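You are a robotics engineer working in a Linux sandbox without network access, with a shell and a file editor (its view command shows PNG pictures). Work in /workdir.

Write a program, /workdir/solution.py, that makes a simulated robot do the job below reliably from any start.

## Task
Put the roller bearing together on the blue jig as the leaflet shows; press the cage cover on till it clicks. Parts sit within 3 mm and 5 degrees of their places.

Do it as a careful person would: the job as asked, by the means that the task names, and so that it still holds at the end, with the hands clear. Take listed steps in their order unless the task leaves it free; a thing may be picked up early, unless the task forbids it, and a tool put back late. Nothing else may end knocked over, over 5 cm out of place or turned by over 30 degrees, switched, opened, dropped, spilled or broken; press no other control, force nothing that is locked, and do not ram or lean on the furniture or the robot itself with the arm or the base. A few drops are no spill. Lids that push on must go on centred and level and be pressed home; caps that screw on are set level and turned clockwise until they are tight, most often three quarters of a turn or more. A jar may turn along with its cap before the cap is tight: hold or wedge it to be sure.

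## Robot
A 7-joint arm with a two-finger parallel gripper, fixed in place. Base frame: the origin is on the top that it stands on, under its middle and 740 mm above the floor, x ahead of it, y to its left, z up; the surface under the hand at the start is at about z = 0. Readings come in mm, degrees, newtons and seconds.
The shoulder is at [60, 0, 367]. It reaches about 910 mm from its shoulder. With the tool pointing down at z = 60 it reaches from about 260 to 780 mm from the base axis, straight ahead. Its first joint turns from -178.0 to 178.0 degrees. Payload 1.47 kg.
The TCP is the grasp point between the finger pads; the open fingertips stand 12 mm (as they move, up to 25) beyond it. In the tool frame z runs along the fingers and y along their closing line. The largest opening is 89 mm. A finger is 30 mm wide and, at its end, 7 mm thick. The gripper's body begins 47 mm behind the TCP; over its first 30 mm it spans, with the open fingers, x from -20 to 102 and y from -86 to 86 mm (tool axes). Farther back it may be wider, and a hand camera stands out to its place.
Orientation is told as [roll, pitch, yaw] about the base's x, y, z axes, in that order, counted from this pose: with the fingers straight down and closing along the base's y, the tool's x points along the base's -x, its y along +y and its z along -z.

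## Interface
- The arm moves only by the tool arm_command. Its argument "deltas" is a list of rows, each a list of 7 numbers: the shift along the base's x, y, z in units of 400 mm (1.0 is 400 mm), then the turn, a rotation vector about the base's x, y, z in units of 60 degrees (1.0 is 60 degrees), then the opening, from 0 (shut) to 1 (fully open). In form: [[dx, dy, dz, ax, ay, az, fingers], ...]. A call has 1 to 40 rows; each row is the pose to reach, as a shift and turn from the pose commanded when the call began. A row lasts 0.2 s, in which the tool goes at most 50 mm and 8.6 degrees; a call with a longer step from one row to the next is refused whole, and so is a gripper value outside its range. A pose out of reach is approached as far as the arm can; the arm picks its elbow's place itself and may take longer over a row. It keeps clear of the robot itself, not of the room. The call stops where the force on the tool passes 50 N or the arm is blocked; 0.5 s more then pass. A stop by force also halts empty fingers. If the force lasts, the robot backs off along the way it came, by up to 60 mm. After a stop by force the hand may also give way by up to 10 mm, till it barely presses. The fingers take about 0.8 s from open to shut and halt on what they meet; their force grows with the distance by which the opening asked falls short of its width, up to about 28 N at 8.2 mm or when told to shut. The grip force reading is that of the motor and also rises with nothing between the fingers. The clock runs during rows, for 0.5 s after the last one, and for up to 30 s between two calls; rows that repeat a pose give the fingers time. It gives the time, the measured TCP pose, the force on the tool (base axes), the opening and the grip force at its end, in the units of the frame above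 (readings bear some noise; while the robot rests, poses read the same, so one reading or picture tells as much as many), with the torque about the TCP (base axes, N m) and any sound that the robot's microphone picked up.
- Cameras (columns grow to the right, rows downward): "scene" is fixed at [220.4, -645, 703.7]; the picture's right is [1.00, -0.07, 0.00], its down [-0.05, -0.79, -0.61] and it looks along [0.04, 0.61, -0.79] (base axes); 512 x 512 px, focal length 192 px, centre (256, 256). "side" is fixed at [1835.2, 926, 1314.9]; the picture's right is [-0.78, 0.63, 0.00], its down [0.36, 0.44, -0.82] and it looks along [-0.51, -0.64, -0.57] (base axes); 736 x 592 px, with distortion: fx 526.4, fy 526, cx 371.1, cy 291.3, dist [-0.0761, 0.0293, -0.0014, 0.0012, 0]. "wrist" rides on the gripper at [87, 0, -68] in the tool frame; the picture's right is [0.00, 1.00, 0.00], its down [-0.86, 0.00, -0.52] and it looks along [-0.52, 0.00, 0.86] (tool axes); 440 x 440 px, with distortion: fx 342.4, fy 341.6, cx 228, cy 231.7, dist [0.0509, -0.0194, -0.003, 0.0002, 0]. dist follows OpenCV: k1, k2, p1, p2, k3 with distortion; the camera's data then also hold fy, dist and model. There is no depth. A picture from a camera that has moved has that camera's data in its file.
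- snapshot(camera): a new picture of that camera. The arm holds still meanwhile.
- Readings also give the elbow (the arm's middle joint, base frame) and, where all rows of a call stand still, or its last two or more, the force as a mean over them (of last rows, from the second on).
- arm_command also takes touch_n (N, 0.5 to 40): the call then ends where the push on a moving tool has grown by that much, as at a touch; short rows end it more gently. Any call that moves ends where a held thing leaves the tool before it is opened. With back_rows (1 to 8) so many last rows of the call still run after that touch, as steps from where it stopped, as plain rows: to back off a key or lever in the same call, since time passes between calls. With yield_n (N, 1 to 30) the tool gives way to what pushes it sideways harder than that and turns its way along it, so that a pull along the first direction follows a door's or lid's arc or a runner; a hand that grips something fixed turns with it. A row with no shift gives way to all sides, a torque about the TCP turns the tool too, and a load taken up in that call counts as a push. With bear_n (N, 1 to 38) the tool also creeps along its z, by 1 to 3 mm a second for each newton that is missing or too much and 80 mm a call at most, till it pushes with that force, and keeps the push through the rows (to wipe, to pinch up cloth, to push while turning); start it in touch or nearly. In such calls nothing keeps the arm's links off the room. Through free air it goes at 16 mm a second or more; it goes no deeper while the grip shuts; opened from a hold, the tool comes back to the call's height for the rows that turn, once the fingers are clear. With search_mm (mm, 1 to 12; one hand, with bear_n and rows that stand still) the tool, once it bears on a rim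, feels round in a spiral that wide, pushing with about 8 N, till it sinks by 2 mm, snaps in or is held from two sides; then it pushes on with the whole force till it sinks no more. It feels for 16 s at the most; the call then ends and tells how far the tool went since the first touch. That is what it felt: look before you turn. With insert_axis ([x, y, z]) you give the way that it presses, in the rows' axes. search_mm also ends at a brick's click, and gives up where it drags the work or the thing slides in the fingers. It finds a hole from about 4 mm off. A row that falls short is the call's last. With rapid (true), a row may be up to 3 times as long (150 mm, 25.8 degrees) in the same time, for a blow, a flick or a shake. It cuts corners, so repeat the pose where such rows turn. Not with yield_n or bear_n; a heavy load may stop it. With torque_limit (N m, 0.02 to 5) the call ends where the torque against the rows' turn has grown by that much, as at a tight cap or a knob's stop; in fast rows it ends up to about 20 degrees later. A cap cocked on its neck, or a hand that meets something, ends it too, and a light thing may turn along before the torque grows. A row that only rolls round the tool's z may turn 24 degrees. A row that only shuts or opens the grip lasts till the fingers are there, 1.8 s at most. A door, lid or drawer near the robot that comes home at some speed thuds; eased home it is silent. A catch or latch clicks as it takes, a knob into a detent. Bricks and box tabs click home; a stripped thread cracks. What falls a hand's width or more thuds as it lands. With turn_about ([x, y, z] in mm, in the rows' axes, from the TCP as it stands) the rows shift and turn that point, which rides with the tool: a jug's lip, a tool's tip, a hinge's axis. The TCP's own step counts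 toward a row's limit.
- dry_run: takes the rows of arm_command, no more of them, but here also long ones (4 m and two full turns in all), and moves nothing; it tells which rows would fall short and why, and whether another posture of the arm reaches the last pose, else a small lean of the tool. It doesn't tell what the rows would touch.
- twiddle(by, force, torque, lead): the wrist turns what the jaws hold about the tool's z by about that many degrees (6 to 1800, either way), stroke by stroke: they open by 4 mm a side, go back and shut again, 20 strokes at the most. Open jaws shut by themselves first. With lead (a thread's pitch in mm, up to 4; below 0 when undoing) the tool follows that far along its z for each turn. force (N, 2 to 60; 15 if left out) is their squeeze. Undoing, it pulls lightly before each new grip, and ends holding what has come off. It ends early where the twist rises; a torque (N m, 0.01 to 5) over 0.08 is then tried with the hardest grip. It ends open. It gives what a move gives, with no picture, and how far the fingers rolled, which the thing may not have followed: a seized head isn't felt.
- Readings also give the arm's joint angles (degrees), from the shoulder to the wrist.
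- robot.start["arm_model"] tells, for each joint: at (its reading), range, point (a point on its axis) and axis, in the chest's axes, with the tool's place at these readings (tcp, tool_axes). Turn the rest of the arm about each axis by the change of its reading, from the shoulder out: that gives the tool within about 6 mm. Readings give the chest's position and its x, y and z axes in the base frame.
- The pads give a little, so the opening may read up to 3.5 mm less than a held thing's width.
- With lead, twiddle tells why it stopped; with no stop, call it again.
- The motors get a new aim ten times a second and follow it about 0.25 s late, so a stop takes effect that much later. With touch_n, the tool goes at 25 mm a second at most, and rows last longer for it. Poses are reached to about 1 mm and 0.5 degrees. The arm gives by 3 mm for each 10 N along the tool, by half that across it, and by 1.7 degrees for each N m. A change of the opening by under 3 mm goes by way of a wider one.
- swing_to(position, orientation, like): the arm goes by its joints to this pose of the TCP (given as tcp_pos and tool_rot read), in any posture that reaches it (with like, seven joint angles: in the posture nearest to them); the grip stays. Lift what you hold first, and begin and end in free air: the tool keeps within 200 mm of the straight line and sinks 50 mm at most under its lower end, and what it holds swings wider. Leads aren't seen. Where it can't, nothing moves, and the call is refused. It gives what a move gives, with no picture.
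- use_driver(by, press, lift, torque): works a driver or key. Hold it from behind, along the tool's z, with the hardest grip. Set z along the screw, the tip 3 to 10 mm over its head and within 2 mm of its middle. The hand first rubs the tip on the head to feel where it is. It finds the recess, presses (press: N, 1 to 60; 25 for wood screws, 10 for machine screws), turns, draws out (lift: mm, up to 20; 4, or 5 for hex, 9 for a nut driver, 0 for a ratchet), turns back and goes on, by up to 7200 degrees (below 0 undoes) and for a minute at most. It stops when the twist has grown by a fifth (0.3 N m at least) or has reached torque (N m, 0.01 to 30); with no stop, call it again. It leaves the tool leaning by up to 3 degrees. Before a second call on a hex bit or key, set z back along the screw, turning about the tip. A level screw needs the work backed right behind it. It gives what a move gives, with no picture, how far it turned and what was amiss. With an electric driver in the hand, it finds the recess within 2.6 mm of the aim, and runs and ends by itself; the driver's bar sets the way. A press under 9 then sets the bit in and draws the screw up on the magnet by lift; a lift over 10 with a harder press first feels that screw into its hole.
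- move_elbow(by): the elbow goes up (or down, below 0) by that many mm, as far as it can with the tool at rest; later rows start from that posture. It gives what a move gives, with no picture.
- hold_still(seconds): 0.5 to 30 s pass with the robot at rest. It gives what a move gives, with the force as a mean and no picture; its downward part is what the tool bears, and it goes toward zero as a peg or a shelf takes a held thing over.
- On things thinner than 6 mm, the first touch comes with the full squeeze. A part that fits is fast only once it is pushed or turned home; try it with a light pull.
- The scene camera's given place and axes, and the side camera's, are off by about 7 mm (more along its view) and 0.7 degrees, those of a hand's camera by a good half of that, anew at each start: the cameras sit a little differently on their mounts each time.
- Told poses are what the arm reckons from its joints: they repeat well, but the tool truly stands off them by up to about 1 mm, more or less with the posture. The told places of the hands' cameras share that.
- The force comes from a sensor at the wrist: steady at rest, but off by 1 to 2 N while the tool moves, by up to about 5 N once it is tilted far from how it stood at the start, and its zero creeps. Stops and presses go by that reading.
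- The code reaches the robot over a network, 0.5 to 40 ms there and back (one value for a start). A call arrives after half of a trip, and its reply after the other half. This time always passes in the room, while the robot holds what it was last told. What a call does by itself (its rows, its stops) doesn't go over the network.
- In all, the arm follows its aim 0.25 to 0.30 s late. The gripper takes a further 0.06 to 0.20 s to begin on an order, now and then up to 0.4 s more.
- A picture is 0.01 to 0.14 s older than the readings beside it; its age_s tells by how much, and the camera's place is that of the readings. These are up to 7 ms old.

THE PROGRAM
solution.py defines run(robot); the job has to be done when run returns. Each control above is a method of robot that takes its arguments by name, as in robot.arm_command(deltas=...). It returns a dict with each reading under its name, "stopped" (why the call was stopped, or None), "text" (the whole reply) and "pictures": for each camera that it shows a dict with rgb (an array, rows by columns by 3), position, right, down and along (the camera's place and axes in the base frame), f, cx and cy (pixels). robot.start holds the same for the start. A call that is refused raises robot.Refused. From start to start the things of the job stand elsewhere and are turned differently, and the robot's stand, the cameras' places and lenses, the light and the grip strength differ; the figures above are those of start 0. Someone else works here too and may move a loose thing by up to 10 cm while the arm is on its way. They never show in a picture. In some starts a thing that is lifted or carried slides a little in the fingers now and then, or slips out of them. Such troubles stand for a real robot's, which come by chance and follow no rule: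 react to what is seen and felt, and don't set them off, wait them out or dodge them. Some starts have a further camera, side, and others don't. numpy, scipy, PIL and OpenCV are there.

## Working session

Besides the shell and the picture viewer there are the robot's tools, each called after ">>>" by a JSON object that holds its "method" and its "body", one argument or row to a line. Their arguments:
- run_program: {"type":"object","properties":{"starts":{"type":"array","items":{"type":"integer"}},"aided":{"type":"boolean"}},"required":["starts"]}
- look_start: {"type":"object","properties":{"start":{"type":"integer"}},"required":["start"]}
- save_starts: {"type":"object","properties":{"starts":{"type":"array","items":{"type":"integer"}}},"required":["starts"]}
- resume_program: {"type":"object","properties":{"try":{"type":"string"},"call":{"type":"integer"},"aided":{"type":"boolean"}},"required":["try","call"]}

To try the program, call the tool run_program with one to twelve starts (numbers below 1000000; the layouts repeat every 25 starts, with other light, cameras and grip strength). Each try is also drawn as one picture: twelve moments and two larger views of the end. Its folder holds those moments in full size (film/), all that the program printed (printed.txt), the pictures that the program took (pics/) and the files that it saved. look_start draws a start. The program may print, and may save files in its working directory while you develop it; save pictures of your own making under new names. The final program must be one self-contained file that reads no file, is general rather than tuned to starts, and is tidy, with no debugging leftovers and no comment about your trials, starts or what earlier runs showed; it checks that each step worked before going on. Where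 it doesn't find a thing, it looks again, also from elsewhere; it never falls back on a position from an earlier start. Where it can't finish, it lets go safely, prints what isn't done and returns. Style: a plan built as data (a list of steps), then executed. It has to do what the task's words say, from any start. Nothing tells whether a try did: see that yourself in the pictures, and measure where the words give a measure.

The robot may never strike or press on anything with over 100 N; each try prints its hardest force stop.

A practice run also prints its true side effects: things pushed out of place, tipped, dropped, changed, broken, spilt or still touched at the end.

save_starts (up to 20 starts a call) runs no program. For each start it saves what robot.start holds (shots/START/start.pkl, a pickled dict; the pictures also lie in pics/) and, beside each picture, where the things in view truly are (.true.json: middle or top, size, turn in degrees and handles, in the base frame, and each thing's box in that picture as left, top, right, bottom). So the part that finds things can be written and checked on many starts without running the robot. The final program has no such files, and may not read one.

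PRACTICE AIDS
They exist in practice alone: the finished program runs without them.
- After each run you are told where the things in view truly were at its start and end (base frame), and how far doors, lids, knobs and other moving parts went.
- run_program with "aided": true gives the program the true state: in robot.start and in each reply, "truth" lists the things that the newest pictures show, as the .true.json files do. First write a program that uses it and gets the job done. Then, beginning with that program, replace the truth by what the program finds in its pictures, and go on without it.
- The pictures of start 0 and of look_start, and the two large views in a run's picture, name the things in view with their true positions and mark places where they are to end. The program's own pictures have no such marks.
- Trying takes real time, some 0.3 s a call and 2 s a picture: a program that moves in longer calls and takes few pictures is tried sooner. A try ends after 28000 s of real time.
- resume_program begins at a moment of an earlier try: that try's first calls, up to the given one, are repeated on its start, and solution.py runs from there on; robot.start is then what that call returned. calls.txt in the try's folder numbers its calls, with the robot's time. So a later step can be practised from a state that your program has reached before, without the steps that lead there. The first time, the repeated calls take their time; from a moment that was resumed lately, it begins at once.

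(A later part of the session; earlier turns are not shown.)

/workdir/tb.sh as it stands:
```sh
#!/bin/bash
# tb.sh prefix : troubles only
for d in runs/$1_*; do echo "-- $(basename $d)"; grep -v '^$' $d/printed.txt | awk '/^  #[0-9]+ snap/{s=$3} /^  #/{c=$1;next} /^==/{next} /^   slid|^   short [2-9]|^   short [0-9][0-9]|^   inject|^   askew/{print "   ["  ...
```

```bash
cd /workdir; cat src/h_hand.py
```

```text
# --------------------------------------------------------------------------- taking and carrying

SURVEY = [outward(angle * way, radius, 350, lean) for radius, lean, way in ((420, 20, 1), (300, 3, -1), (600, 31, 1))
          for angle in range(-90, 91, 30)]
LEANS = (0, 10, -10, 18, -18, 26, -26, 34, 42, 50, 58)
LOOK, HOVER = 105.0, 24.0       # how far back from a grasp the hand takes its two looks


@dataclass
class Hold:
    """How a part sits in the fingers: its middle and its axes, in the tool's frame."""
    kind: Kind
    middle: np.ndarray
    axes: np.ndarray

    @classmethod
    def of(cls, part, tcp, axes):
        own = turn(*part.pose[3:5]) @ turn(z=part.pose[5])
        return cls(part.kind, (part.top - own[:, 2] * part.kind.height / 2 - tcp) @ axes, axes.T @ own)

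    def part_pose(self, tcp, axes):
        own = axes @ self.axes
        tilt = np.degrees(np.cross(UP, own[:, 2]))[:2]
        top = tcp + axes @ self.middle + own[:, 2] * self.kind.height / 2
        return np.r_[top, tilt, bearing(turn(*tilt).T @ own[:, 0])]

    @property
    def lean(self):
        """The hand's lean at which the part stands upright, or near enough to settle so."""
        level = float(np.degrees(np.arctan2(self.axes[0, 2], -self.axes[2, 2])))
        return standing_lean(level) if self.kind is LYING and abs(self.axes[1, 0]) < 0.7 else level

    @property
    def is_level(self):
        """Whether the part is upright when the fingers point down."""
        return self.kind is not LYING and -self.axes[2, 2] > np.cos(np.radians(4))

    @property
    def shape(self):
        radius, half = self.kind.radius, self.kind.height / 2
        return self.middle + circles((radius, half), (radius, -half), count=16)[:, :3] @ self.axes.T

    def hand_at(self, top, yaw):
        """The hand's pose that brings the part's top to this point."""
        return Pose(top - UP * self.kind.height / 2 - Pose(top, yaw, self.lean).axes @ self.middle, yaw, self.lean)


def standing_lean(lean):
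    """The lean that comes nearest to standing up a roller that was taken lying, at this lean."""
    return 54 if lean < 18 else -18


@dataclass
class Grasp:
    """A way to take a part: the hand's twist and lean in the part's frame, the wall it takes and how deep."""
    twist: float
    lean: float
    side: int
    depth: float
    price: float        # for the handling that it leaves to do

    def pose(self, part):
        """Where the hand takes the part, with no fingertip lower than what the part lies on allows."""
        kind, yaw = part.kind, part.pose[5] + self.twist
        axes = Pose(part.top, yaw, self.lean).axes
        pad = part.top - UP * self.depth / 2 + self.side * kind.wall * axes[:, 1]
        pose = Pose(pad - axes[:, 2] * (tip_length(kind.held) - self.depth / 2), yaw, self.lean)
        foot = part.top[2] - kind.height
        on_rails = kind in (FLAT, COVER) and 14 < foot < 21 and not part.tilt
        too_low = foot + (-9 if on_rails else 0.7) - pose.fingers(kind.held)[:, 2].min()
        if self.lean and too_low > 0:
            pose = pose.moved(UP * too_low + heading(yaw) * np.clip(too_low / np.tan(np.radians(self.lean)), -9, 9))
        return pose.tilted(part.pose[3:5], part.top)


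def grasps(kind, doubts):
    """The ways to take a part. A lying roller is stood up by its barrel, or else moved clear by its end faces."""
    for lean in LEANS:
        price = 30 * (lean != 0) + 0.5 * abs(lean)
        if kind is LYING:
            for twist in (0, 180):
                yield Grasp(twist, lean, 0, kind.depth, 2 * (90 - abs(standing_lean(lean) - lean)) + 100 * doubts)
                yield Grasp(twist + 90, lean, 0, 6.7, 150 + price)
        else:
            twists = range(0, 360, kind.period if kind.period and not lean else 15)
            for twist, side in product(twists, (1, -1) if kind.wall else (0,)):
                yield Grasp(twist, lean, side, kind.depth, price)


class Hand:
    """The arm with its camera: looks, finds its way, and takes up and sets down loose parts."""

    def __init__(self, robot):
        self.robot, self.arm = robot, Arm(robot)
        self.mount, self.offsets = np.zeros(6), []
        self.room = self.hold = None
        self.chance = np.random.default_rng(0)

    def look(self):
        reply = self.robot.snapshot(camera="wrist")
        picture = reply["pictures"]["wrist"]
        self.offsets.append(picture["position"] - self.arm.tcp - self.arm.axes @ CAMERA_ON_TOOL)
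        return View(picture, np.mean(self.offsets, 0), self.arm.width, self.mount)

    def overview(self):
        """Pictures of all the table within reach, from high above it."""
        if self.room and self.room.facing is not None:
            self.travel(outward(azimuth(self.arm.tcp), 400, 420))
        else:
            self.arm.move(self.arm.pose.at_least(420), 20)
        views = []
        for pose in SURVEY:
            try:
                self.arm.swing(pose)
            except self.robot.Refused:
                continue
            if self.arm.opening < WIDEST:
                self.arm.grip(WIDEST)
            views.append(self.look())
        self.arm.swing(outward(azimuth(self.room.jig[:3]) if self.room else 0, 400, 350))
        return views

    def is_clear(self, pose):
        low = pose.fingers(self.arm.width)
        if self.hold:
            low = np.vstack([low, pose.carry(self.hold.shape)])
        return (self.room.tall_gap(pose, self.arm.width) > 6 and self.room.low_gap(low) > 1
                and self.room.leaflet_gap(low).min() > 6 and plate_gap(low).min() > 6)

    def way_to(self, goal):
        """The lowest clear way to a pose above the parts that the arm can follow, or None."""
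        start = self.arm.pose
        for z, radius in product((0, 150, 230, 350), (None, 430, 320)):
            stops = [start.at_least(z), goal.at_least(z)]
            if radius:
                stops[1:1] = [Pose(outward(azimuth(stop.pos), radius, stop.pos[2]).pos, stop.yaw, stop.lean)
                              for stop in stops]
            stops = [start, *stops, goal]
            way = [pose for a, b in zip(stops, stops[1:]) if a.differs(b) for pose in between(a, b, 36)] or [goal]
            if all(self.is_clear(pose) for pose in way[:-1]) and self.arm.can_follow(way):
                return way
        return None

    def unwind(self):
        """Swings the arm back into its plain posture, high above the table."""
        here = self.arm.pose
        high = outward(azimuth(here.pos), 400, 350)
        way = self.way_to(high) or self.way_to(replace(high, yaw=here.yaw)) or self.way_to(here.at_least(350))
        if way:
            self.arm.follow(way)
            self.arm.swing(high)

    def travel(self, goal):
        way = self.way_to(goal)
        if not way:
            self.unwind()
            way = self.way_to(goal)
        if not way:
            raise Trouble("there is no clear way for the hand")
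        self.arm.follow(way)

    def withdraw(self):
        """Goes back along the fingers till they, and what they hold, are above the parts."""
        pose = self.arm.pose
        low = pose.fingers(self.arm.width) if not self.hold else pose.carry(self.hold.shape)
        missing = CARRY - low[:, 2].min()
        if missing > 1:
            raised = pose.moved(UP * min(missing, 12))
            clear = raised.back((missing - min(missing, 12)) / -pose.axes[2, 2])
            self.arm.follow(between(pose, raised, 6) + between(raised, clear, 14))

    def best_pose(self, poses, prices, opening, part=None):
        """Which of the poses near the table the arm reaches at the least price, twist and crowding, or None."""
        def cost(pose):
            tall = min(self.room.tall_gap(pose.back(distance), opening) for distance in (0, 35, 70, LOOK))
            tips = pose.fingers(opening)
            low = min(self.room.low_gap(tips, part), self.room.low_gap(pose.carry(BODY)) - 5)
            crowding = self.room.clutter[map_cell(tips[tips[:, 2] < tips[:, 2].min() + 15])].mean()
            folded = np.linalg.norm(pose.wrist - SHOULDER) < 200
            return (1000 * (tall < 7) + 2 * max(0, 28 - tall)
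                    + 200 * (low < 0) + 12 * max(0, 5 - low) + 0.5 * max(0, 20 - low) + 25 * crowding
                    + 0.06 * abs(pose.spin) + 3 * folded * max(0, abs(pose.spin) - 20))

        ranked = sorted((cost(pose) + prices[index], index) for index, pose in enumerate(poses)
                        if pose.in_reach and pose.back(LOOK).in_reach)
        for price, index in ranked[:60]:
            pose = poses[index]
            over = Pose(outward(azimuth(pose.pos), 430, 200).pos, pose.yaw, pose.lean)
            if price < 1000 and self.arm.can_follow(between(self.arm.pose, over, 90) + [pose.back(LOOK), pose]):
                return index
        return None

    def choose_grasp(self, part, doubts):
        """The best way to take a part; after failures, other ones get their turn."""
        options = list(grasps(part.kind, doubts))
        prices = [grasp.price + self.chance.uniform(0, 60 * doubts) for grasp in options]
        index = self.best_pose([grasp.pose(part) for grasp in options], prices, part.kind.opening, part)
        if index is None:
            raise Trouble(f"the hand can't get at the {part.kind.name}")
        return options[index]

    def locate(self, part, view):
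        """Finds a part again near its known place, in a picture from above it; tells whether it is there."""
        kinds = ROLLERS if part.kind in ROLLERS else [part.kind]
        seen = [replace(part, pose=part.pose.copy())] if part.tilt else [
            other for kind in kinds for other in self.room.spot(kind, view, part.top, 25, level_known=True)]
        if not seen:
            return False
        guess = min(seen, key=lambda other: apart(other.top, part.top) - 60 * other.score)
        period = guess.kind.period
        guess.pose[5] = part.pose[5] + (wrap(guess.pose[5] - part.pose[5], period) if period else 0)
        found = refine(guess.kind, [view], guess.pose, [3, 3, *[2 * bool(part.tilt)] * 3, 3])
        if found.kind in ROLLERS:
            found.pose[:3] = view.meets(found.top, self.room.level_under(found, view) + found.kind.height)
        if found.score > 0.5:
            part.pose, part.kind = found.pose, found.kind
        return found.score > 0.5

    def pin_down(self, part, far, near):
        """Fixes a part's pose from two looks; if it is known what the part lies on, the nearer one tells where."""
        kind = part.kind
        if kind is ROLLER:
            found = refine(kind, [near], part.pose, [3, 3, 0, 0, 0, 0], (10, 4, 3))
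        else:
            found = refine_freely(kind, [far, near], part.pose)
            tops = self.room.table + kind.height + np.array(kind.rests)
            z = tops[np.abs(tops + 0.5 - found.top[2]).argmin()]
            if not found.tilt and abs(z - found.top[2]) < 3 and abs(self.arm.pose.lean) < 20:
                level = np.r_[near.meets(found.top, z), found.pose[3:]]
                found = refine(kind, [near], level, [1, 1, 0, 0, 0, 2], (3, 3))
            elif support(found, [far]) < kind.proof:
                return False
        print("   pin", kind.name, (found.pose - part.pose)[:3].round(1), found.pose[2:5].round(1), round(support(found, [near]), 2))
        if support(found, [near]) < 0.33:
            return False
        part.pose = found.pose
        return True

    def take(self, part, doubts):
        """Looks at a part, grasps it and lifts it; tells whether it was there."""
        arm = self.arm
        arm.grip(part.kind.opening)
        for _ in range(3):
            known, grasp = replace(part), self.choose_grasp(part, doubts)
            self.travel(grasp.pose(part).back(LOOK))
            far = self.look()
            if not self.locate(part, far):
                return False
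            if part.kind is known.kind and apart(known.top, part.top) < 8 and abs(part.pose[5] - known.pose[5]) < 15:
                break
        kind = part.kind
        arm.move(grasp.pose(part).back(HOVER + grasp.depth / 2), 25)
        if kind is not LYING and not self.pin_down(part, far, self.look()):
            return False
        arm.approach(grasp.pose(part).back(grasp.depth + 3))
        if arm.press_to(grasp.pose(part)) > 0.4 * grasp.depth:
            raise Trouble(f"a finger met something on its way round the {kind.name}")
        arm.grip(0)
        if abs(arm.width - kind.held) > (1.5 if kind in ROLLERS else 2.5):
            raise Trouble(f"the fingers didn't close on the {kind.name}")
        self.room.parts.remove(part)
        self.hold = Hold.of(part, arm.tcp, arm.axes)
        self.hold.middle[1] = -grasp.side * kind.wall
        self.withdraw()
        return True

    def let_go(self):
        self.arm.grip(self.hold.kind.release)
        self.hold = None
        self.withdraw()

    def set_down(self):
        """Stands the held part on a free place within easy reach."""
        hold, arm = self.hold, self.arm
        kind = ROLLER if hold.kind is LYING else hold.kind
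        for place in self.room.free_places(kind.radius, arm.tcp)[:60:4]:
            top = at(place, self.room.table + kind.height)
            poses = [hold.hand_at(top, yaw) for yaw in range(0, 360, 20)]
            cramped = [max(0, 340 - np.linalg.norm(pose.wrist - SHOULDER)) for pose in poses]
            index = self.best_pose(poses, cramped, kind.release)
            if index is None:
                continue
            self.travel(poses[index].moved(UP * (CARRY + 5)))
            arm.move(poses[index].moved(UP * 22), 12)
            if arm.press_to(poses[index].moved(-UP * 6)) < 19:
                self.room.parts.append(Sighting(np.r_[top, 0, 0, hold.part_pose(arm.tcp, arm.axes)[5]], 1.0, kind))
                return self.let_go()
            self.withdraw()
        raise Trouble(f"there is no free place for the {kind.name}")
```

```bash
cd /workdir; cat src/i_job.py src/dev.py; cat off.py ed.py
```

```text
# --------------------------------------------------------------------------- the job

# Looks at the jig that tell the camera's mount: spin, shift along the tool's x and y, height over the disc.
JIG_LOOKS = ((0, -20, 0, 190), (0, 30, 60, 130), (0, -60, -55, 130), (-80, -10, 0, 75), (-160, -10, 0, 100),
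             (-80, 20, 0, 130), (80, -10, 0, 100), (160, -10, 0, 75), (80, -30, 30, 130), (0, 0, 0, 50))
# Shifts along the tool's x and y for a part that doesn't go in where it is aimed.
PROBES = ((0, 0), (0, 0), (1.1, 0), (-1.1, 0), (0, 1.1), (0, -1.1), (2.2, 0), (-2.2, 0))


class Job:
    """The steps of the assembly; each one checks its own result and raises Trouble if it is amiss."""

    def __init__(self, robot):
        self.hand = Hand(robot)
        self.arm = self.hand.arm
        self.wanted = [CAGE, OUTER, COVER, INNER, FLAT, ROLLER, LYING]
        self.views = self.cage = self.lost_at = None
        self.filled, self.blocked = [], []      # the cage's pockets with a roller standing in or lying on them
        self.unsure = False

    @property
    def room(self):
        return self.hand.room

    @property
    def next_pocket(self):
        return next(k for k in (*self.blocked, *range(8)) if k not in self.filled)

    def survey(self):
        self.views = self.hand.overview()
        seen = [(jig, view) for view in self.views for jig in [spot_jig(view)] if jig]
        if not seen:
            raise Trouble("the jig isn't to be seen")
        jig, view = max(seen, key=lambda pair: pair[0].score - apart(pair[0].top, pair[1].aim(DISC)) / 2000)
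        image, shown = view.on_plane(grid(at(jig.top, 0), 200, 4))
        table_colour = np.median(image[shown > 0], 0)[1:]
        self.hand.room = Room(np.r_[jig.pose[:5], jig_yaw(view, jig.top, table_colour)], table_colour)
        self.room.map(self.views)

    def measure_jig(self):
        """Finds the jig and the camera's mount from looks all round, and the height by a touch on the post."""
        hand, room = self.hand, self.room
        views = []
        for spin, x, y, z in JIG_LOOKS:
            yaw = azimuth(room.jig[:3]) + spin
            hand.travel(Pose(room.jig[:3] + turn(z=yaw) @ [x, y, z], yaw))
            views.append(hand.look())
            if len(views) == 1:
                jig = spot_jig(views[0])
                if jig is None:
                    raise Trouble("the jig isn't where it seemed to be")
                room.jig = np.r_[jig.pose[:5], jig_yaw(views[0], jig.top, room.table_colour)]
        jig, mount = calibrate(views, room.jig, np.zeros(6), (24, 12, 6, 3))
        post = Pose(jig.top + UP * (POST + tip_length(0)), yaw)
        self.arm.grip(0)
        self.arm.approach(post.moved(UP * 9))
        if not 2 < self.arm.press_to(post.moved(-UP * 5), 3) < 9:
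            raise Trouble("the post isn't at the height where it seemed to be")
        jig.pose[2] = self.arm.tcp[2] - tip_length(0) - POST
        hand.withdraw()
        jig, hand.mount = calibrate(views, jig.pose, mount, (4, 2, 2))
        if jig.score < 0.6:
            raise Trouble("the jig's pictures don't agree")
        room.jig = jig.pose
        self.cage = jig.pose + [0, 0, CAGE.seat, 0, 0, 0]

    def list_parts(self):
        for view in self.views:
            view.mount(self.hand.mount)
        self.room.map(self.views)
        self.room.take_stock(self.views, self.wanted)

    def search(self, kind, place):
        """Takes stock round the place where a part went missing, from three sides."""
        self.arm.grip(WIDEST)
        out = np.clip(apart(place, SHOULDER) - 40, 300, 640)
        lean = np.interp(apart(place, SHOULDER), [200, 400], [3, 31])
        views = []
        for aside in (-60, 0, 60):
            self.hand.travel(outward(azimuth(place) + np.degrees(aside / out), out, 300, lean))
            views.append(self.hand.look())
        self.room.take_stock(views, self.wanted)
        if kind not in ROLLERS:
            self.room.find_askew(kind, views, place)

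    def fetch(self, kind):
        """Ends with the part held level."""
        hand, room, searched = self.hand, self.room, False
        if self.lost_at is not None and not hand.hold:
            self.search(kind, self.lost_at)
        for _ in range(12):
            if hand.hold and hand.hold.is_level:
                self.lost_at = None
                return
            if hand.hold:
                hand.set_down()
            part = max((part for part in room.parts if part.kind.name == kind.name), default=None,
                       key=lambda part: part.score - 0.3 * room.doubts(part))
            if not searched and (part is None or room.doubts(part) > 2):
                self.views, searched = hand.overview(), True
                self.list_parts()
            elif part:
                if self.arm.is_wound:
                    hand.unwind()
                room.missed.append(part.top)
                if hand.take(part, room.doubts(part) - 1):
                    room.missed.pop()
                else:
                    room.parts.remove(part)
                    hand.withdraw()
                    self.search(kind, part.top)
        raise Trouble(f"no {kind.name} is to be found")

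    def place_of(self, kind, cage):
        """Where the part's top belongs if the cage has this pose."""
        if kind is ROLLER:
            return self.pocket(cage, self.next_pocket)
        return at(self.room.jig if kind in (FLAT, CAGE) else cage, self.room.jig[2] + kind.seat)

    def pocket(self, cage, index):
        return at(cage[:3] + heading(cage[5] + 45 * index) * PITCH, self.room.jig[2] + ROLLER.seat)

    def yaw_for(self, kind):
        """The hand's heading for fitting a part, with the least twist of the wrist."""
        top, yaws = self.place_of(kind, self.cage), self.room.jig[5] + 45 * np.arange(8)
        if kind is ROLLER:
            yaws = bearing(top - self.cage[:3]) + np.array([90, -90])
        elif kind is CAGE:
            yaws -= bearing(Pose(top, 0, self.hand.hold.lean).axes @ self.hand.hold.axes[:, 0])
        elif kind is COVER:
            yaws += 22.5
        return min(yaws, key=lambda yaw: abs(wrap(yaw - azimuth(top))))

    def check_hold(self, view):
        """Takes in how the part sits in the fingers; tells whether it is fit to go in like that.

        The flat pads leave it little play, so where it seems to have shifted far, it has slid down or tipped.
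        """
        kind = self.hand.hold.kind
        known = self.hand.hold.part_pose(view.tcp, view.tool_axes)
        found = refine(kind, [view], known, [2, 2, 0, 0, 0, 2], (7, 4, 3))
        print("   hold", kind.name, ((found.top - known[:3]) @ view.tool_axes).round(2), round(found.score, 2))
        if found.score < 0.55 or apart(found.top, known) > 1.2:
            tip = 0 if kind in (ROLLER, CAGE) else 5
            guesses = (known + np.r_[0, 0, -slide, view.tool_axes[:2, 1] * tip * share, 0]
                       for slide, share in ((1.5, 0), (4.5, 0), (7.5, 0), (0, 1.4), (0, -1.4)))
            moved = max((refine(kind, [view], guess, [0.2, 0.2, 3, tip, tip, 2], (9, 5, 3, 3)) for guess in guesses),
                        key=lambda other: other.score)
            print("   slid", ((moved.top - known[:3]) @ view.tool_axes).round(2), moved.pose[3:5].round(1), round(moved.score, 2))
            if moved.score > found.score - 0.1:
                found = moved
        if found.score > 0.45:
            self.hand.hold = Hold.of(found, view.tcp, view.tool_axes)
        return found.score > 0.45 and self.hand.hold.is_level

    def find_cage(self, view):
        found = refine(CAGE, [view], self.cage, [1.5, 1.5, 0, 0, 0, 2], (6, 3, 2))
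        print("   cage", (found.pose - self.room.jig)[[0, 1, 5]].round(2), round(found.score, 2))
        if found.score > 0.55:
            self.cage = found.pose

    def insert(self, kind):
        """Lowers the held part into the cage as it stands, and on the way down draws it to the jig's middle."""
        hand, arm = self.hand, self.arm
        for probe in PROBES:
            above = at(self.place_of(kind, self.cage), CARRY + kind.height + 1)
            hand.travel(hand.hold.hand_at(above, self.yaw_for(kind)))
            view = hand.look()
            if not kind.wall and not self.check_hold(view):
                break
            if kind is ROLLER:
                self.find_cage(view)
            home = hand.hold.hand_at(self.place_of(kind, self.cage), self.yaw_for(kind))
            home = home.moved(home.axes[:, :2] @ probe)
            arm.approach(home.moved(UP * (kind.mouth + 3)))
            if kind not in (ROLLER, INNER):
                arm.press_to(home.moved(UP * (kind.drop or -2.5)), 7)
            elif arm.press_to(home.moved(UP * (kind.mouth - 5)), 5) < 2:
                true = np.r_[self.cage[:5] if kind is ROLLER else self.room.jig[:5], self.room.jig[5]]
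                home = home.moved(self.place_of(kind, true) - self.place_of(kind, self.cage))
                arm.press_to(home.moved(-UP * 2.5), 7)
            print("   short", round(arm.tcp[2] - home.pos[2] - kind.drop, 2))
            if arm.tcp[2] - home.pos[2] < kind.drop + kind.spare:
                if kind is COVER:
                    arm.press_to(arm.pose.moved(-UP * 5), 10)
                return hand.let_go()
            hand.withdraw()
        else:
            self.blocked = [self.next_pocket] if kind is ROLLER else []
        hand.set_down()
        raise Trouble(f"the {kind.name} doesn't go in as it is held")

    def clear_pocket(self):
        """Lifts off a roller that lies across the next pocket, and puts it on the table."""
        hand, arm = self.hand, self.arm
        top = self.place_of(ROLLER, self.cage)
        grasp = Pose(top + UP * (tip_length(ROLLER.held) - 6), self.yaw_for(ROLLER))
        self.blocked.pop(0)
        arm.grip(ROLLER.opening + 8)
        hand.travel(grasp.moved(UP * 35))
        arm.press_to(grasp)
        arm.grip(0)
        if abs(arm.width - ROLLER.held - 2) < 5:
            hand.hold = Hold.of(Sighting(np.r_[top + UP * 10, 0, 0, 0], 1.0, ROLLER), arm.tcp, arm.axes)
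            hand.withdraw()
            hand.set_down()
        else:
            arm.grip(arm.width + 8)
            hand.withdraw()
            self.lost_at = self.room.jig[:3]

    def look_at_jig(self):
        yaw = azimuth(self.room.jig[:3]) + np.clip(self.arm.pose.spin, -90, 90)
        self.hand.travel(Pose(self.room.jig[:3] + UP * 135 - heading(yaw) * 40, yaw))
        return self.hand.look()

    def is_fitted(self, kind, count):
        """Whether a look at the jig shows the part in its place, or so many rollers."""
        view = self.look_at_jig()
        if kind is ROLLER:
            self.find_cage(view)
            pockets = [self.pocket(self.cage, k) for k in range(8)]
            self.filled = [k for k in range(8) if shows_roller(view, pockets[k])]
            self.blocked = [k for k in range(8) if k not in self.filled
                            and (k in self.blocked or not shows_floor(view, pockets[k], self.room.table_colour))]
            return len(self.filled) >= count
        seat = self.room.jig + [0, 0, kind.seat, 0, 0, 0]
        found = refine(kind, [view], seat, [2, 2, 0, 0, 0, 3], (7, 4, 3))
        print("   seated", kind.name, (found.pose - seat)[[0, 1, 5]].round(2), round(support(found, [view]), 2))
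        if support(found, [view]) < kind.proof or apart(found.top, seat) > 2.6 or abs(found.pose[5] - seat[5]) > 4:
            return False
        if kind is CAGE:
            self.cage = found.pose
        return True

    def fit(self, kind, count=1):
        """Fetches a part and puts it in its place, unless it has come to rest there already."""
        if self.hand.hold or not self.unsure or not self.is_fitted(kind, count):
            if self.blocked and not self.hand.hold:
                self.clear_pocket()
            self.fetch(kind)
            self.insert(kind)
            if not self.is_fitted(kind, count):
                self.lost_at = self.room.jig[:3]
                raise Trouble(f"the {kind.name} isn't in its place")
        self.unsure, self.lost_at = False, None
        self.room.built = np.maximum(self.room.built, (kind.radius + 3, kind.seat))
        if kind is not ROLLER or count == 8:
            self.wanted = [other for other in self.wanted if other.name != kind.name]

    def press_round(self, kind, force):
        """Presses on a ring's top with the shut fingertips, at four places; tells how high it stands at the most."""
        hand, arm, jig = self.hand, self.arm, self.room.jig
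        arm.grip(0)
        heights = []
        for angle in azimuth(jig[:3]) + np.array([0, 180, 90, 270]):
            yaw = azimuth(jig[:3]) + 90 * (abs(wrap(angle - azimuth(jig[:3]), 180)) < 45)
            home = Pose(jig[:3] + heading(angle) * (kind.radius - 2) + UP * (kind.seat + tip_length(0)), yaw)
            hand.travel(home.moved(UP * 20))
            heights.append(arm.press_to(home.moved(-UP * 6), force) - 6)
            arm.move(home.moved(UP * 20), 10)
        print("   round", np.round(heights, 2))
        return max(heights)

    def hear_click(self):
        if not self.arm.clicks:
            self.press_round(COVER, 15)
        if not self.arm.clicks:
            raise Trouble("the cover didn't click")

    def feel_outer_ring(self):
        if self.press_round(OUTER, 5) > 2:
            raise Trouble("the outer ring stands too high")

    def recover(self):
        """Gets the hand clear after a trouble, and notes where it has lost a part."""
        hand, arm = self.hand, self.arm
        if self.room is None:
            return
        self.unsure = True
        if hand.hold and abs(arm.width - hand.hold.kind.held) > 3:
            hand.hold, self.lost_at = None, arm.tcp
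        if not hand.hold and arm.opening == 0:
            arm.grip(arm.width + 8)
        hand.withdraw()

    def leave(self):
        """Puts down what the hand holds and takes it away from the work."""
        if self.hand.hold:
            self.hand.set_down()
        self.hand.withdraw()
        self.hand.travel(outward(azimuth(self.room.jig[:3]), 380, 220))


PLAN = [("look over the table", Job.survey, ()),
        ("measure the jig", Job.measure_jig, ()),
        ("find the parts", Job.list_parts, ()),
        ("lay the flat steel ring over the post", Job.fit, (FLAT,)),
        ("set the cage round it", Job.fit, (CAGE,)),
        *((f"stand roller {count} in a pocket", Job.fit, (ROLLER, count)) for count in range(1, 9)),
        ("lower the inner ring between the rollers", Job.fit, (INNER,)),
        ("press the cage cover on", Job.fit, (COVER,)),
        ("make sure that the cover has clicked", Job.hear_click, ()),
        ("lower the outer ring over the rollers", Job.fit, (OUTER,)),
        ("make sure that the outer ring is down", Job.feel_outer_ring, ()),
        ("take the hand away", Job.leave, ())]
ATTEMPTS = 8


def attempt(job, name, step, arguments):
    """Runs a step, and again after a trouble; tells whether it worked."""
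    for number in range(ATTEMPTS):
        try:
            if number:
                job.recover()
            step(job, *arguments)
            return True
        except (Trouble, job.hand.robot.Refused) as trouble:
            print(f"{name}: {trouble}")
    return False


def run(robot):
    job = Job(robot)
    for number, step in enumerate(PLAN):
        print("==", step[0])
        if not attempt(job, *step):
            print("Not done:", "; ".join(name for name, _, _ in PLAN[number:]))
            if job.cage is not None:
                attempt(job, *PLAN[-1])
            return
    print("The bearing is assembled.")


# ---- development wrapper (not part of the final program) ----
import pickle as _pk, time as _time, traceback as _tb
_real_run = run
_INJECT = dict(ring=0.0, roller=0.45, again=0.0, near=1.0, salt=3)
_J = []
_init = Job.__init__
def _init2(self, robot):
    _init(self, robot); _J.append(self)
Job.__init__ = _init2
class _Spy:
    def __init__(s, robot):
        s._r = robot; s.start = robot.start; s.Refused = robot.Refused; s._n = 0; s._last = robot.start; s._calls = 0
        s._rng = np.random.default_rng([_INJECT['salt'], int(sum(p['rgb'].sum() for p in robot.start['pictures'].values())), int(robot.start['t'])])
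        s._plan = None; s._done = set(); s._watch = None
    def _command(s, **kw):
        rows = kw['deltas']; job = _J[-1] if _J else None
        if job and job.hand.hold and rows[0][6] == 0:
            kind = job.hand.hold.kind
            if s._plan is None:
                key = (kind.name, len(job.filled))
                p = _INJECT['again'] if key in s._done else _INJECT['roller' if kind in ROLLERS else 'ring']
                if kind.name in _INJECT: p = _INJECT[kind.name] * (key not in s._done)
                s._plan = ('no', 0)
                if s._rng.random() < p:
                    s._plan = ('near', s._rng.choice([12, 25, 50, 80]) * s._rng.uniform(0.5, 1)) if s._rng.random() < _INJECT['near'] else ('time', s._last['t'] + s._rng.uniform(1.0, 3.6))
                if job.hand.hold.is_level or s._plan[0] == 'time': s._done.add(key)
            k = None
            if s._plan[0] == 'time' and s._last['t'] + 0.2 * len(rows) + 0.5 > s._plan[1]:
                k = int(np.clip((s._plan[1] - s._last['t']) / 0.2, 0, len(rows) - 1))
            if s._plan[0] == 'near':
                seat = job.hand.hold.hand_at(job.place_of(kind if kind is not LYING else ROLLER, job.cage), job.yaw_for(kind if kind is not LYING else ROLLER)).pos
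                near = [i for i, r in enumerate(rows) if apart(job.arm.aim + np.array(r[:3]) * 400, seat) < s._plan[1] + 0.3]
                k = near[0] + (s._plan[1] < 1) if near else None
            if k is not None and 'touch_n' not in kw:
                wide = min(1.0, (s._last['grip_width'] + 12) / WIDEST)
                rows = rows + rows[-1:] * 4
                new = rows[:k] + [r[:6] + [wide] for r in rows[k:k + 2] + rows[k + 1:k + 2] * 2]
                s._r.arm_command(deltas=new); s._calls += 1
                r = dict(s._r.arm_command(deltas=[[0, 0, 0, 0, 0, 0, 0]])); r['stopped'] = 'injected'
                print('   inject', kind.name, s._plan[0], round(s._plan[1], 1), 'at', (np.array(r['tcp_pos']) - job.room.jig[:3]).round(), 'w', r['grip_width'])
                s._plan = ('no', 0); s._watch = kind.name.split()[-1] if kind in ROLLERS or kind is COVER else kind.name
                return r
        elif not (job and job.hand.hold):
            s._plan = None
        return s._r.arm_command(**kw)
    def __getattr__(s, name):
        f = s._command if name == 'arm_command' else getattr(s._r, name)
        def call(**kw):
            r = f(**kw); s._calls += 1
            if name == 'snapshot':
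                s._n += 1
                _pk.dump({'pic': r['pictures'][kw['camera']], 'last': {k: v for k, v in s._last.items() if k not in ('pictures', 'truth', 'arm_model')}, 'truth': r.get('truth')}, open(f'snap_{s._n}.pkl', 'wb'))
                print(f'  #{s._calls} snap {s._n}')
                if s._watch and r.get('truth'):
                    jig = _J[-1].room.jig
                    ts = [t for t in r['truth'] if s._watch in t['name'] and (s._watch != 'roller' or t['tilt'] or apart(t['centre'], jig) < 100 and not (abs(apart(t['centre'], jig) - 37.5) < 2.5 and t['centre'][2] < 38))]
                    if ts: print('   inject truth', [((np.array(t['centre']) - [*jig[:2], 0]).round().tolist(), t['tilt']) for t in ts]); s._watch = None
            elif name == 'dry_run':
                print(f'  #{s._calls} dry', r['text'].replace('\n', ' | ')[:160])
            else:
                s._last = r
                extra = {k: v for k, v in r.items() if k in ('heard', 'mean force') or 'reach' in k}
                opts = {k: v for k, v in kw.items() if k not in ('deltas', 'position', 'orientation', 'like')}
                print(f'  #{s._calls} {name[:5]} {len(kw.get("deltas", []))} {opts or ""} t{r["t"]} {r["tcp_pos"]} {r["tool_rot"]} F{r["ft_force"]} w{r["grip_width"]} g{r["grip_force"]} J{[round(x) for x in r["joint angles"]]} {(r["stopped"] or "")[:70]} {extra or ""}'.replace(', ', ' '))
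            return r
        return call
def run(robot):
    t = _time.process_time()
    try:
        (_body if '_body' in globals() else _real_run)(_Spy(robot))
    except Exception:
        print('EXCEPTION', _tb.format_exc())
    print('cpu', round(_time.process_time() - t, 1))
    print("\n" * 3000)
import glob,pickle,sys,time,os
for f in sorted(glob.glob('/workdir/src/[a-z]_*.py')): exec(open(f).read())
from mont import mont
np.set_printoptions(precision=2,suppress=True,linewidth=200)
def snap(run,n): return pickle.load(open(f'/workdir/runs/{run}/snap_{n}.pkl','rb'))
def view(run,n,mount=np.zeros(6),d=np.zeros(3)):
    s=snap(run,n); v=View(s['pic'],d,s['last']['grip_width'] if 'last' in s else s['w'],np.array(mount,float)); v.s=s; return v
SURV=sorted(os.path.basename(d) for d in glob.glob('/workdir/runs/01[34]_*'))
def nsnap(run): return len(glob.glob(f'/workdir/runs/{run}/snap_*.pkl'))
def truth(vs):
    T={}
    for v in vs:
        for t in v.s['truth'] or []: T[(t['name'],round(t['centre'][0]/12),round(t['centre'][1]/12))]=t
    out=[]
    for t in T.values():
        if not any(o['name']==t['name'] and apart(o['centre'],t['centre'])<5 for o in out): out.append(t)
    return out
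def bgr(v): return v.lens['rgb'][:,:,::-1].copy()
def runcal(run,z=None,verbose=True):
    vs=[view(run,n) for n in range(1,32)]
    d=np.mean([v.told_pos-v.s['last']['tcp_pos']-v.tool_axes@CAMERA_ON_TOOL for v in vs],0)
    vs=[view(run,n,d=d) for n in range(22,32)]
    j=spot_jig(vs[0]); im,sh=vs[0].on_plane(grid(at(j.top,0),200,4)); tc=np.median(im[sh>0],0)[1:]
    j,m=calibrate(vs,np.r_[j.pose[:5],jig_yaw(vs[0],j.top,tc)],np.zeros(6),(24,12,6,3))
    import re
    L=[l for l in open(f'/workdir/runs/{run}/printed.txt') if "{'touch_n': 3}" in l]
    z=float(re.findall(r'\[([^\]]*)\]',L[0])[0].split()[2])-24-11
    j.pose[2]=z; j,m=calibrate(vs,j.pose,m,(4,2,2))
    if verbose:
        print(run,'d',d,'jig',j.pose,round(j.score,2),'mount',m)
        for v in vs:
            v.mount(m); x,s=fit_edges([v],jig_outline,j.pose,[2,2,2,0,0,1],(4,2,2)); print('  ',(x-j.pose)[[0,1,2,5]],round(s,2),v.s['last']['joint angles'])
    return d,j.pose,m,tc
def overlay(v,items,scale=2,crop=None):
    im=cv2.resize(bgr(v),None,fx=scale,fy=scale,interpolation=cv2.INTER_CUBIC)
    for o,p,col in items:
        for q in v.project(placed(o,p)[0]): cv2.circle(im,tuple(((q+.5)*scale-.5).round().astype(int)),1,col,-1)
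    if crop:
        c=(v.project(items[0][1][None,:3])[0]*scale).astype(int); h=crop*scale//2; im=cv2.getRectSubPix(im,(2*h,2*h),tuple(map(float,c)))
    return im
def events(run,pat):
    import re
    last=None; out=[]
    for l in open(f'/workdir/runs/{run}/printed.txt'):
        mm=re.match(r'\s+#\d+ snap (\d+)',l)
        if mm: last=int(mm.group(1))
        elif re.search(pat,l): out.append((last,l.strip()))
    return out
_cal={}
def cal(run):
    f=f'/workdir/runs/{run}/cal.pkl'
    if not os.path.exists(f): pickle.dump(runcal(run,verbose=False),open(f,'wb'))
    return pickle.load(open(f,'rb'))
def tr(v,name): return [t for t in v.s['truth'] or [] if name in t['name']]
def sub(f,a,b,n=1):
    f='/workdir/src/'+f if '/' not in f else f
    s=open(f).read(); assert s.count(a)>=1,(f,a)
    if n==1: assert s.count(a)==1,(f,a,s.count(a))
    open(f,'w').write(s.replace(a,b))
def cut(f,a,b,new):
    """replace from the start of a up to (not including) b"""
    f='/workdir/src/'+f if '/' not in f else f
    s=open(f).read(); i=s.index(a); j=s.index(b,i) if b else len(s)
    open(f,'w').write(s[:i]+new+s[j:])
```

```bash
cd /workdir; ./tb.sh 034 150; ls runs | tail -12
```

```text
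-- 034_start402
   [#137 s41]   inject roller near 62.9 at [ 34. -15.  71.] w 0.0
   [#139 s41] stand roller 1 in a pocket: the part slipped out of the fingers
   [#143 s42]   inject truth [([-17.0, -14.0, 40.0], 16)]
   [#233 s57]   inject roller near 40.1 at [18. 34. 72.] w 0.0
   [#235 s57] stand roller 3 in a pocket: the part slipped out of the fingers
   [#239 s58]   inject truth [([-15.0, -16.0, 41.0], 18), ([-27.0, 14.0, 48.0], 44)]
   [#276 s64]   slid [-0.   -0.14 -0.91] [-0.  -0.1] 0.48
   [#279 s64]   short 9.61
   [#283 s65]   slid [ 0.01  0.03 -0.05] [-0.  -0.1] 0.48
   [#287 s65]   short 10.06
   [#291 s66]   slid [ 0.01 -0.02 -0.43] [ 0.1 -0. ] 0.32
   [#298 s66] stand roller 3 in a pocket: the roller doesn't go in as it is held
   [#317 s70]   slid [-0.04  0.03  5.87] [ 0.1 -0.1] 0.5
   [#321 s70]   short 2.93
   [#326 s71] stand roller 3 in a pocket: the roller isn't in its place
   [#373 s78]   short 5.4
   [#414 s85]   inject roller near 7.4 at [-34.  16.  71.] w 0.0
   [#416 s85] stand roller 5 in a pocket: the part slipped out of the fingers
   [#420 s86]   inject truth [([-30.0, 15.0, 48.0], 45), ([-14.0, -17.0, 41.0], 13)]
   [#457 s92]   slid [-0.07 -0.33 -0.87] [ 0.2 -0.1] 0.82
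   [#461 s92]   short 19.37
   [#465 s93]   slid [0.08 0.47 0.26] [ 0.2 -0.1] 0.91
   [#467 s93]   short 15.81
   [#474 s94]   short 16.21
   [#480 s95]   short 15.81
   [#488 s96]   short 15.71
   [#492 s97]   slid [-0.02  0.07  0.06] [ 0.1 -0. ] 0.95
   [#495 s97]   short 16.85
   [#503 s98]   short 16.95
   [#510 s99]   short 17.15
   [#518 s99] stand roller 5 in a pocket: the roller doesn't go in as it is held
   [#553 s106]   slid [-0.04 -0.13 -2.34] [-0.2  0. ] 0.55
   [#556 s106]   short 11.24
   [#560 s107]   slid [-0.02  0.05  0.09] [ 0.  -0.3] 0.45
   [#564 s107]   short 11.25
   [#568 s108]   slid [-0.02  0.09  0.05] [-0.1  0.1] 0.45
   [#572 s108]   short 10.91
   [#576 s109]   slid [ 0.01 -0.03  6.6 ] [-0.1  0. ] 0.45
   [#580 s109]   short 4.61
   [#585 s110] stand roller 5 in a pocket: the roller isn't in its place
   [#627 s117]   short 15.7
   [#634 s118]   short 15.6
   [#640 s119]   short 15.6
   [#648 s120]   short 15.31
   [#654 s121]   short 15.0
   [#662 s122]   short 15.4
   [#670 s123]   short 17.0
   [#676 s124]   short 15.11
   [#684 s124] stand roller 5 in a pocket: the roller doesn't go in as it is held
   [#760 s137] stand roller 6 in a pocket: the fingers didn't close on the roller
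   [#831 s149]   short 8.6
   [#838 s150]   short 8.3
   [#928 s171] stand roller 7 in a pocket: the fingers didn't close on the roller
   [#947 s174] stand roller 7 in a pocket: the fingers didn't close on the roller
   [#987 s183]   slid [-0.01  0.02  6.77] [-0.1  0.1] 0.55
   [#990 s183]   short 5.23
   [#995 s184] stand roller 7 in a pocket: the roller isn't in its place
   [#1063 s192]   short 20.6
   [#1071 s193]   short 20.8
   [#1079 s194]   short 20.6
   [#1087 s195]   short 20.2
   [#1093 s196]   short 20.3
   [#1099 s197]   short 19.8
   [#1107 s198]   short 19.6
   [#1115 s199]   short 19.7
   [#1123 s199] stand roller 7 in a pocket: the roller doesn't go in as it is held
   [#1159 s206]   short 17.6
   [#1166 s207]   short 17.6
   [#1172 s208]   short 17.7
   [#1180 s209]   short 17.4
   [#1187 s210]   short 17.4
   [#1193 s211]   short 17.6
   [#1199 s212]   short 17.2
   [#1207 s213]   short 17.3
   [#1215 s213] stand roller 7 in a pocket: the roller doesn't go in as it is held
   [#1224 s214] stand roller 7 in a pocket: the part slipped out of the fingers
   [#1234 s215] stand roller 7 in a pocket: the part slipped out of the fingers
   [#1273 s222]   short 16.8
   [#1281 s223]   short 16.7
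   [#1289 s224]   short 16.5
   [#1295 s225]   short 16.8
   [#1303 s226]   short 16.2
   [#1310 s227]   short 16.9
   [#1318 s228]   short 17.1
   [#1325 s229]   short 16.9
   [#1333 s229] stand roller 7 in a pocket: the roller doesn't go in as it is held
   [#1333 s229] Not done: stand roller 7 in a pocket; stand roller 8 in a pocket; lower the inner ring between the rollers; press the cage cover on; m
-- 034_start410
   [#121 s40]   askew pronged cage [([232.0, 353.7, 19.9, -0.0, 0.0, 31.3], 0.56)]
   [#158 s46]   inject roller near 56.9 at [ 25. -27.  70.] w 0.0
   [#160 s46] stand roller 1 in a pocket: the part slipped out of the fingers
   [#188 s53]   inject truth [([26.0, -27.0, 67.0], 0)]
   [#256 s64]   inject roller near 11.1 at [-0. 37. 71.] w 0.0
   [#258 s64] stand roller 4 in a pocket: the part slipped out of the fingers
   [#262 s65]   inject truth [([11.0, 16.0, 41.0], 20)]
   [#284 s70] stand roller 4 in a pocket: the part slipped out of the fingers
   [#316 s77]   short 10.9
   [#323 s78]   short 10.7
   [#331 s79]   short 10.4
   [#339 s80]   short 7.2
   [#360 s83]   inject roller near 19.0 at [-29.  26.  71.] w 0.0
   [#362 s83] stand roller 5 in a pocket: the part slipped out of the fingers
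   [#366 s84]   inject truth [([26.0, -23.0, 36.0], 0), ([-22.0, 19.0, 36.0], 0), ([18.0, 12.0, 40.0], 26)]
   [#375 s84] stand roller 5 in a pocket: the part slipped out of the fingers
   [#434 s93]   short 21.9
   [#438 s94]   slid [-0.01 -0.11 -1.13] [-0.2  0.2] 1.0
   [#442 s94]   short 22.03
   [#450 s95]   short 22.23
   [#458 s96]   short 21.83
   [#466 s97]   short 21.83
   [#474 s98]   short 21.73
   [#482 s99]   short 21.83
   [#490 s100]   short 21.43
   [#498 s100] stand roller 5 in a pocket: the roller doesn't go in as it is held
   [#533 s106] stand roller 5 in a pocket: the part slipped out of the fingers
   [#597 s114]   short 22.9
   [#605 s115]   short 22.7
   [#613 s116]   short 21.9
   [#621 s117]   short 21.5
   [#629 s118]   short 20.9
   [#637 s119]   short 20.8
   [#644 s120]   short 20.2
   [#652 s121]   short 20.7
   [#660 s121] stand roller 5 in a pocket: the roller doesn't go in as it is held
   [#699 s128]   short 21.2
   [#707 s129]   short 21.19
   [#715 s130]   short 20.69
   [#723 s131]   short 21.09
   [#731 s132]   short 21.19
   [#739 s133]   short 20.99
   [#747 s134]   short 20.89
   [#755 s135]   short 21.2
   [#759 s135] stand roller 5 in a pocket: the part slipped out of the fingers
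   [#801 s142]   slid [-0.01  0.19  1.49] [-0.3  0. ] 0.86
   [#803 s142]   short 17.91
   [#809 s143]   short 18.11
   [#815 s144]   short 18.01
   [#821 s145]   short 17.91
   [#827 s146]   short 18.11
   [#835 s147]   short 17.91
   [#841 s148]   short 18.11
   [#847 s149]   short 17.91
   [#855 s149] stand roller 5 in a pocket: the roller doesn't go in as it is held
   [#894 s156]   short 19.5
   [#901 s157]   short 19.6
   [#907 s158]   short 19.8
   [#914 s159]   short 19.3
   [#921 s160]   short 19.4
   [#927 s161]   short 19.4
   [#935 s162]   short 19.4
   [#943 s163]   short 19.3
   [#951 s163] stand roller 5 in a pocket: the roller doesn't go in as it is held
   [#951 s163] Not done: stand roller 5 in a pocket; stand roller 6 in a pocket; stand roller 7 in a pocket; stand roller 8 in a pocket; lower the inn
-- 034_start413
   [#182 s49] stand roller 3 in a pocket: the part slipped out of the fingers
   [#232 s59]   inject roller near 33.1 at [ 0. 37. 71.] w 0.0
   [#234 s59] stand roller 4 in a pocket: the part slipped out of the fingers
   [#238 s60]   inject truth [([10.0, -22.0, 40.0], 14), ([-104.0, -39.0, 9.0], 90)]
   [#287 s69]   inject roller near 45.5 at [-9.  4. 70.] w 0.0
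   [#289 s69] stand roller 5 in a pocket: the part slipped out of the fingers
   [#293 s70]   inject truth [([10.0, -22.0, 40.0], 13), ([-4.0, -7.0, 42.0], 90), ([-104.0, -39.0, 9.0], 90)]
   [#362 s81] stand roller 6 in a pocket: a finger met something on its way round the roller
   [#376 s83] stand roller 6 in a pocket: a finger met something on its way round the roller
   [#388 s85] stand roller 6 in a pocket: a finger met something on its way round the roller
   [#502 s114]   inject roller near 9.8 at [-37.   0.  72.] w 0.0
   [#504 s114] stand roller 6 in a pocket: the part slipped out of the fingers
   [#508 s115]   inject truth [([9.0, -21.0, 41.0], 13), ([-4.0, -7.0, 42.0], 90), ([-122.0, -41.0, 9.0], 180)]
   [#587 s143] stand roller 7 in a pocket: no roller is to be found
   [#635 s165] stand roller 7 in a pocket: no roller is to be found
   [#683 s187] stand roller 7 in a pocket: no roller is to be found
   [#731 s209] stand roller 7 in a pocket: no roller is to be found
   [#779 s231] stand roller 7 in a pocket: no roller is to be found
   [#827 s253] stand roller 7 in a pocket: no roller is to be found
   [#875 s275] stand roller 7 in a pocket: no roller is to be found
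   [#923 s297] stand roller 7 in a pocket: no roller is to be found
   [#923 s297] Not done: stand roller 7 in a pocket; stand roller 8 in a pocket; lower the inner ring between the rollers; press the cage cover on; ma
-- 034_start421
   [#103 s35] set the cage round it: the hand can't get at the pronged cage
   [#109 s36] set the cage round it: the hand can't get at the pronged cage
   [#115 s37] set the cage round it: the hand can't get at the pronged cage
   [#269 s75]   inject roller near 28.8 at [ 1. 36. 72.] w 0.0
   [#271 s75] stand roller 3 in a pocket: the part slipped out of the fingers
   [#275 s76]   inject truth [([-17.0, 52.0, 31.0], 0)]
   [#302 s82]   short 2.5
   [#436 s103]   inject roller near 49.9 at [ 14. -12.  71.] w 0.0
   [#438 s103] stand roller 8 in a pocket: the part slipped out of the fingers
   [#442 s104]   inject truth [([-1.0, 35.0, 36.0], 0), ([-5.0, 14.0, 42.0], 0)]
   [#516 s132] stand roller 8 in a pocket: no roller is to be found
   [#574 s157] stand roller 8 in a pocket: no roller is to be found
   [#632 s182] stand roller 8 in a pocket: no roller is to be found
   [#690 s207] stand roller 8 in a pocket: no roller is to be found
   [#748 s232] stand roller 8 in a pocket: no roller is to be found
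   [#806 s257] stand roller 8 in a pocket: no roller is to be found
   [#864 s282] stand roller 8 in a pocket: no roller is to be found
   [#864 s282] Not done: stand roller 8 in a pocket; lower the inner ring between the rollers; press the cage cover on; make sure that the cover has c
032_start323
032_start324
033_start401
033_start402
033_start404
033_start408
033_start410
033_start412
034_start402
034_start410
034_start413
034_start421
```

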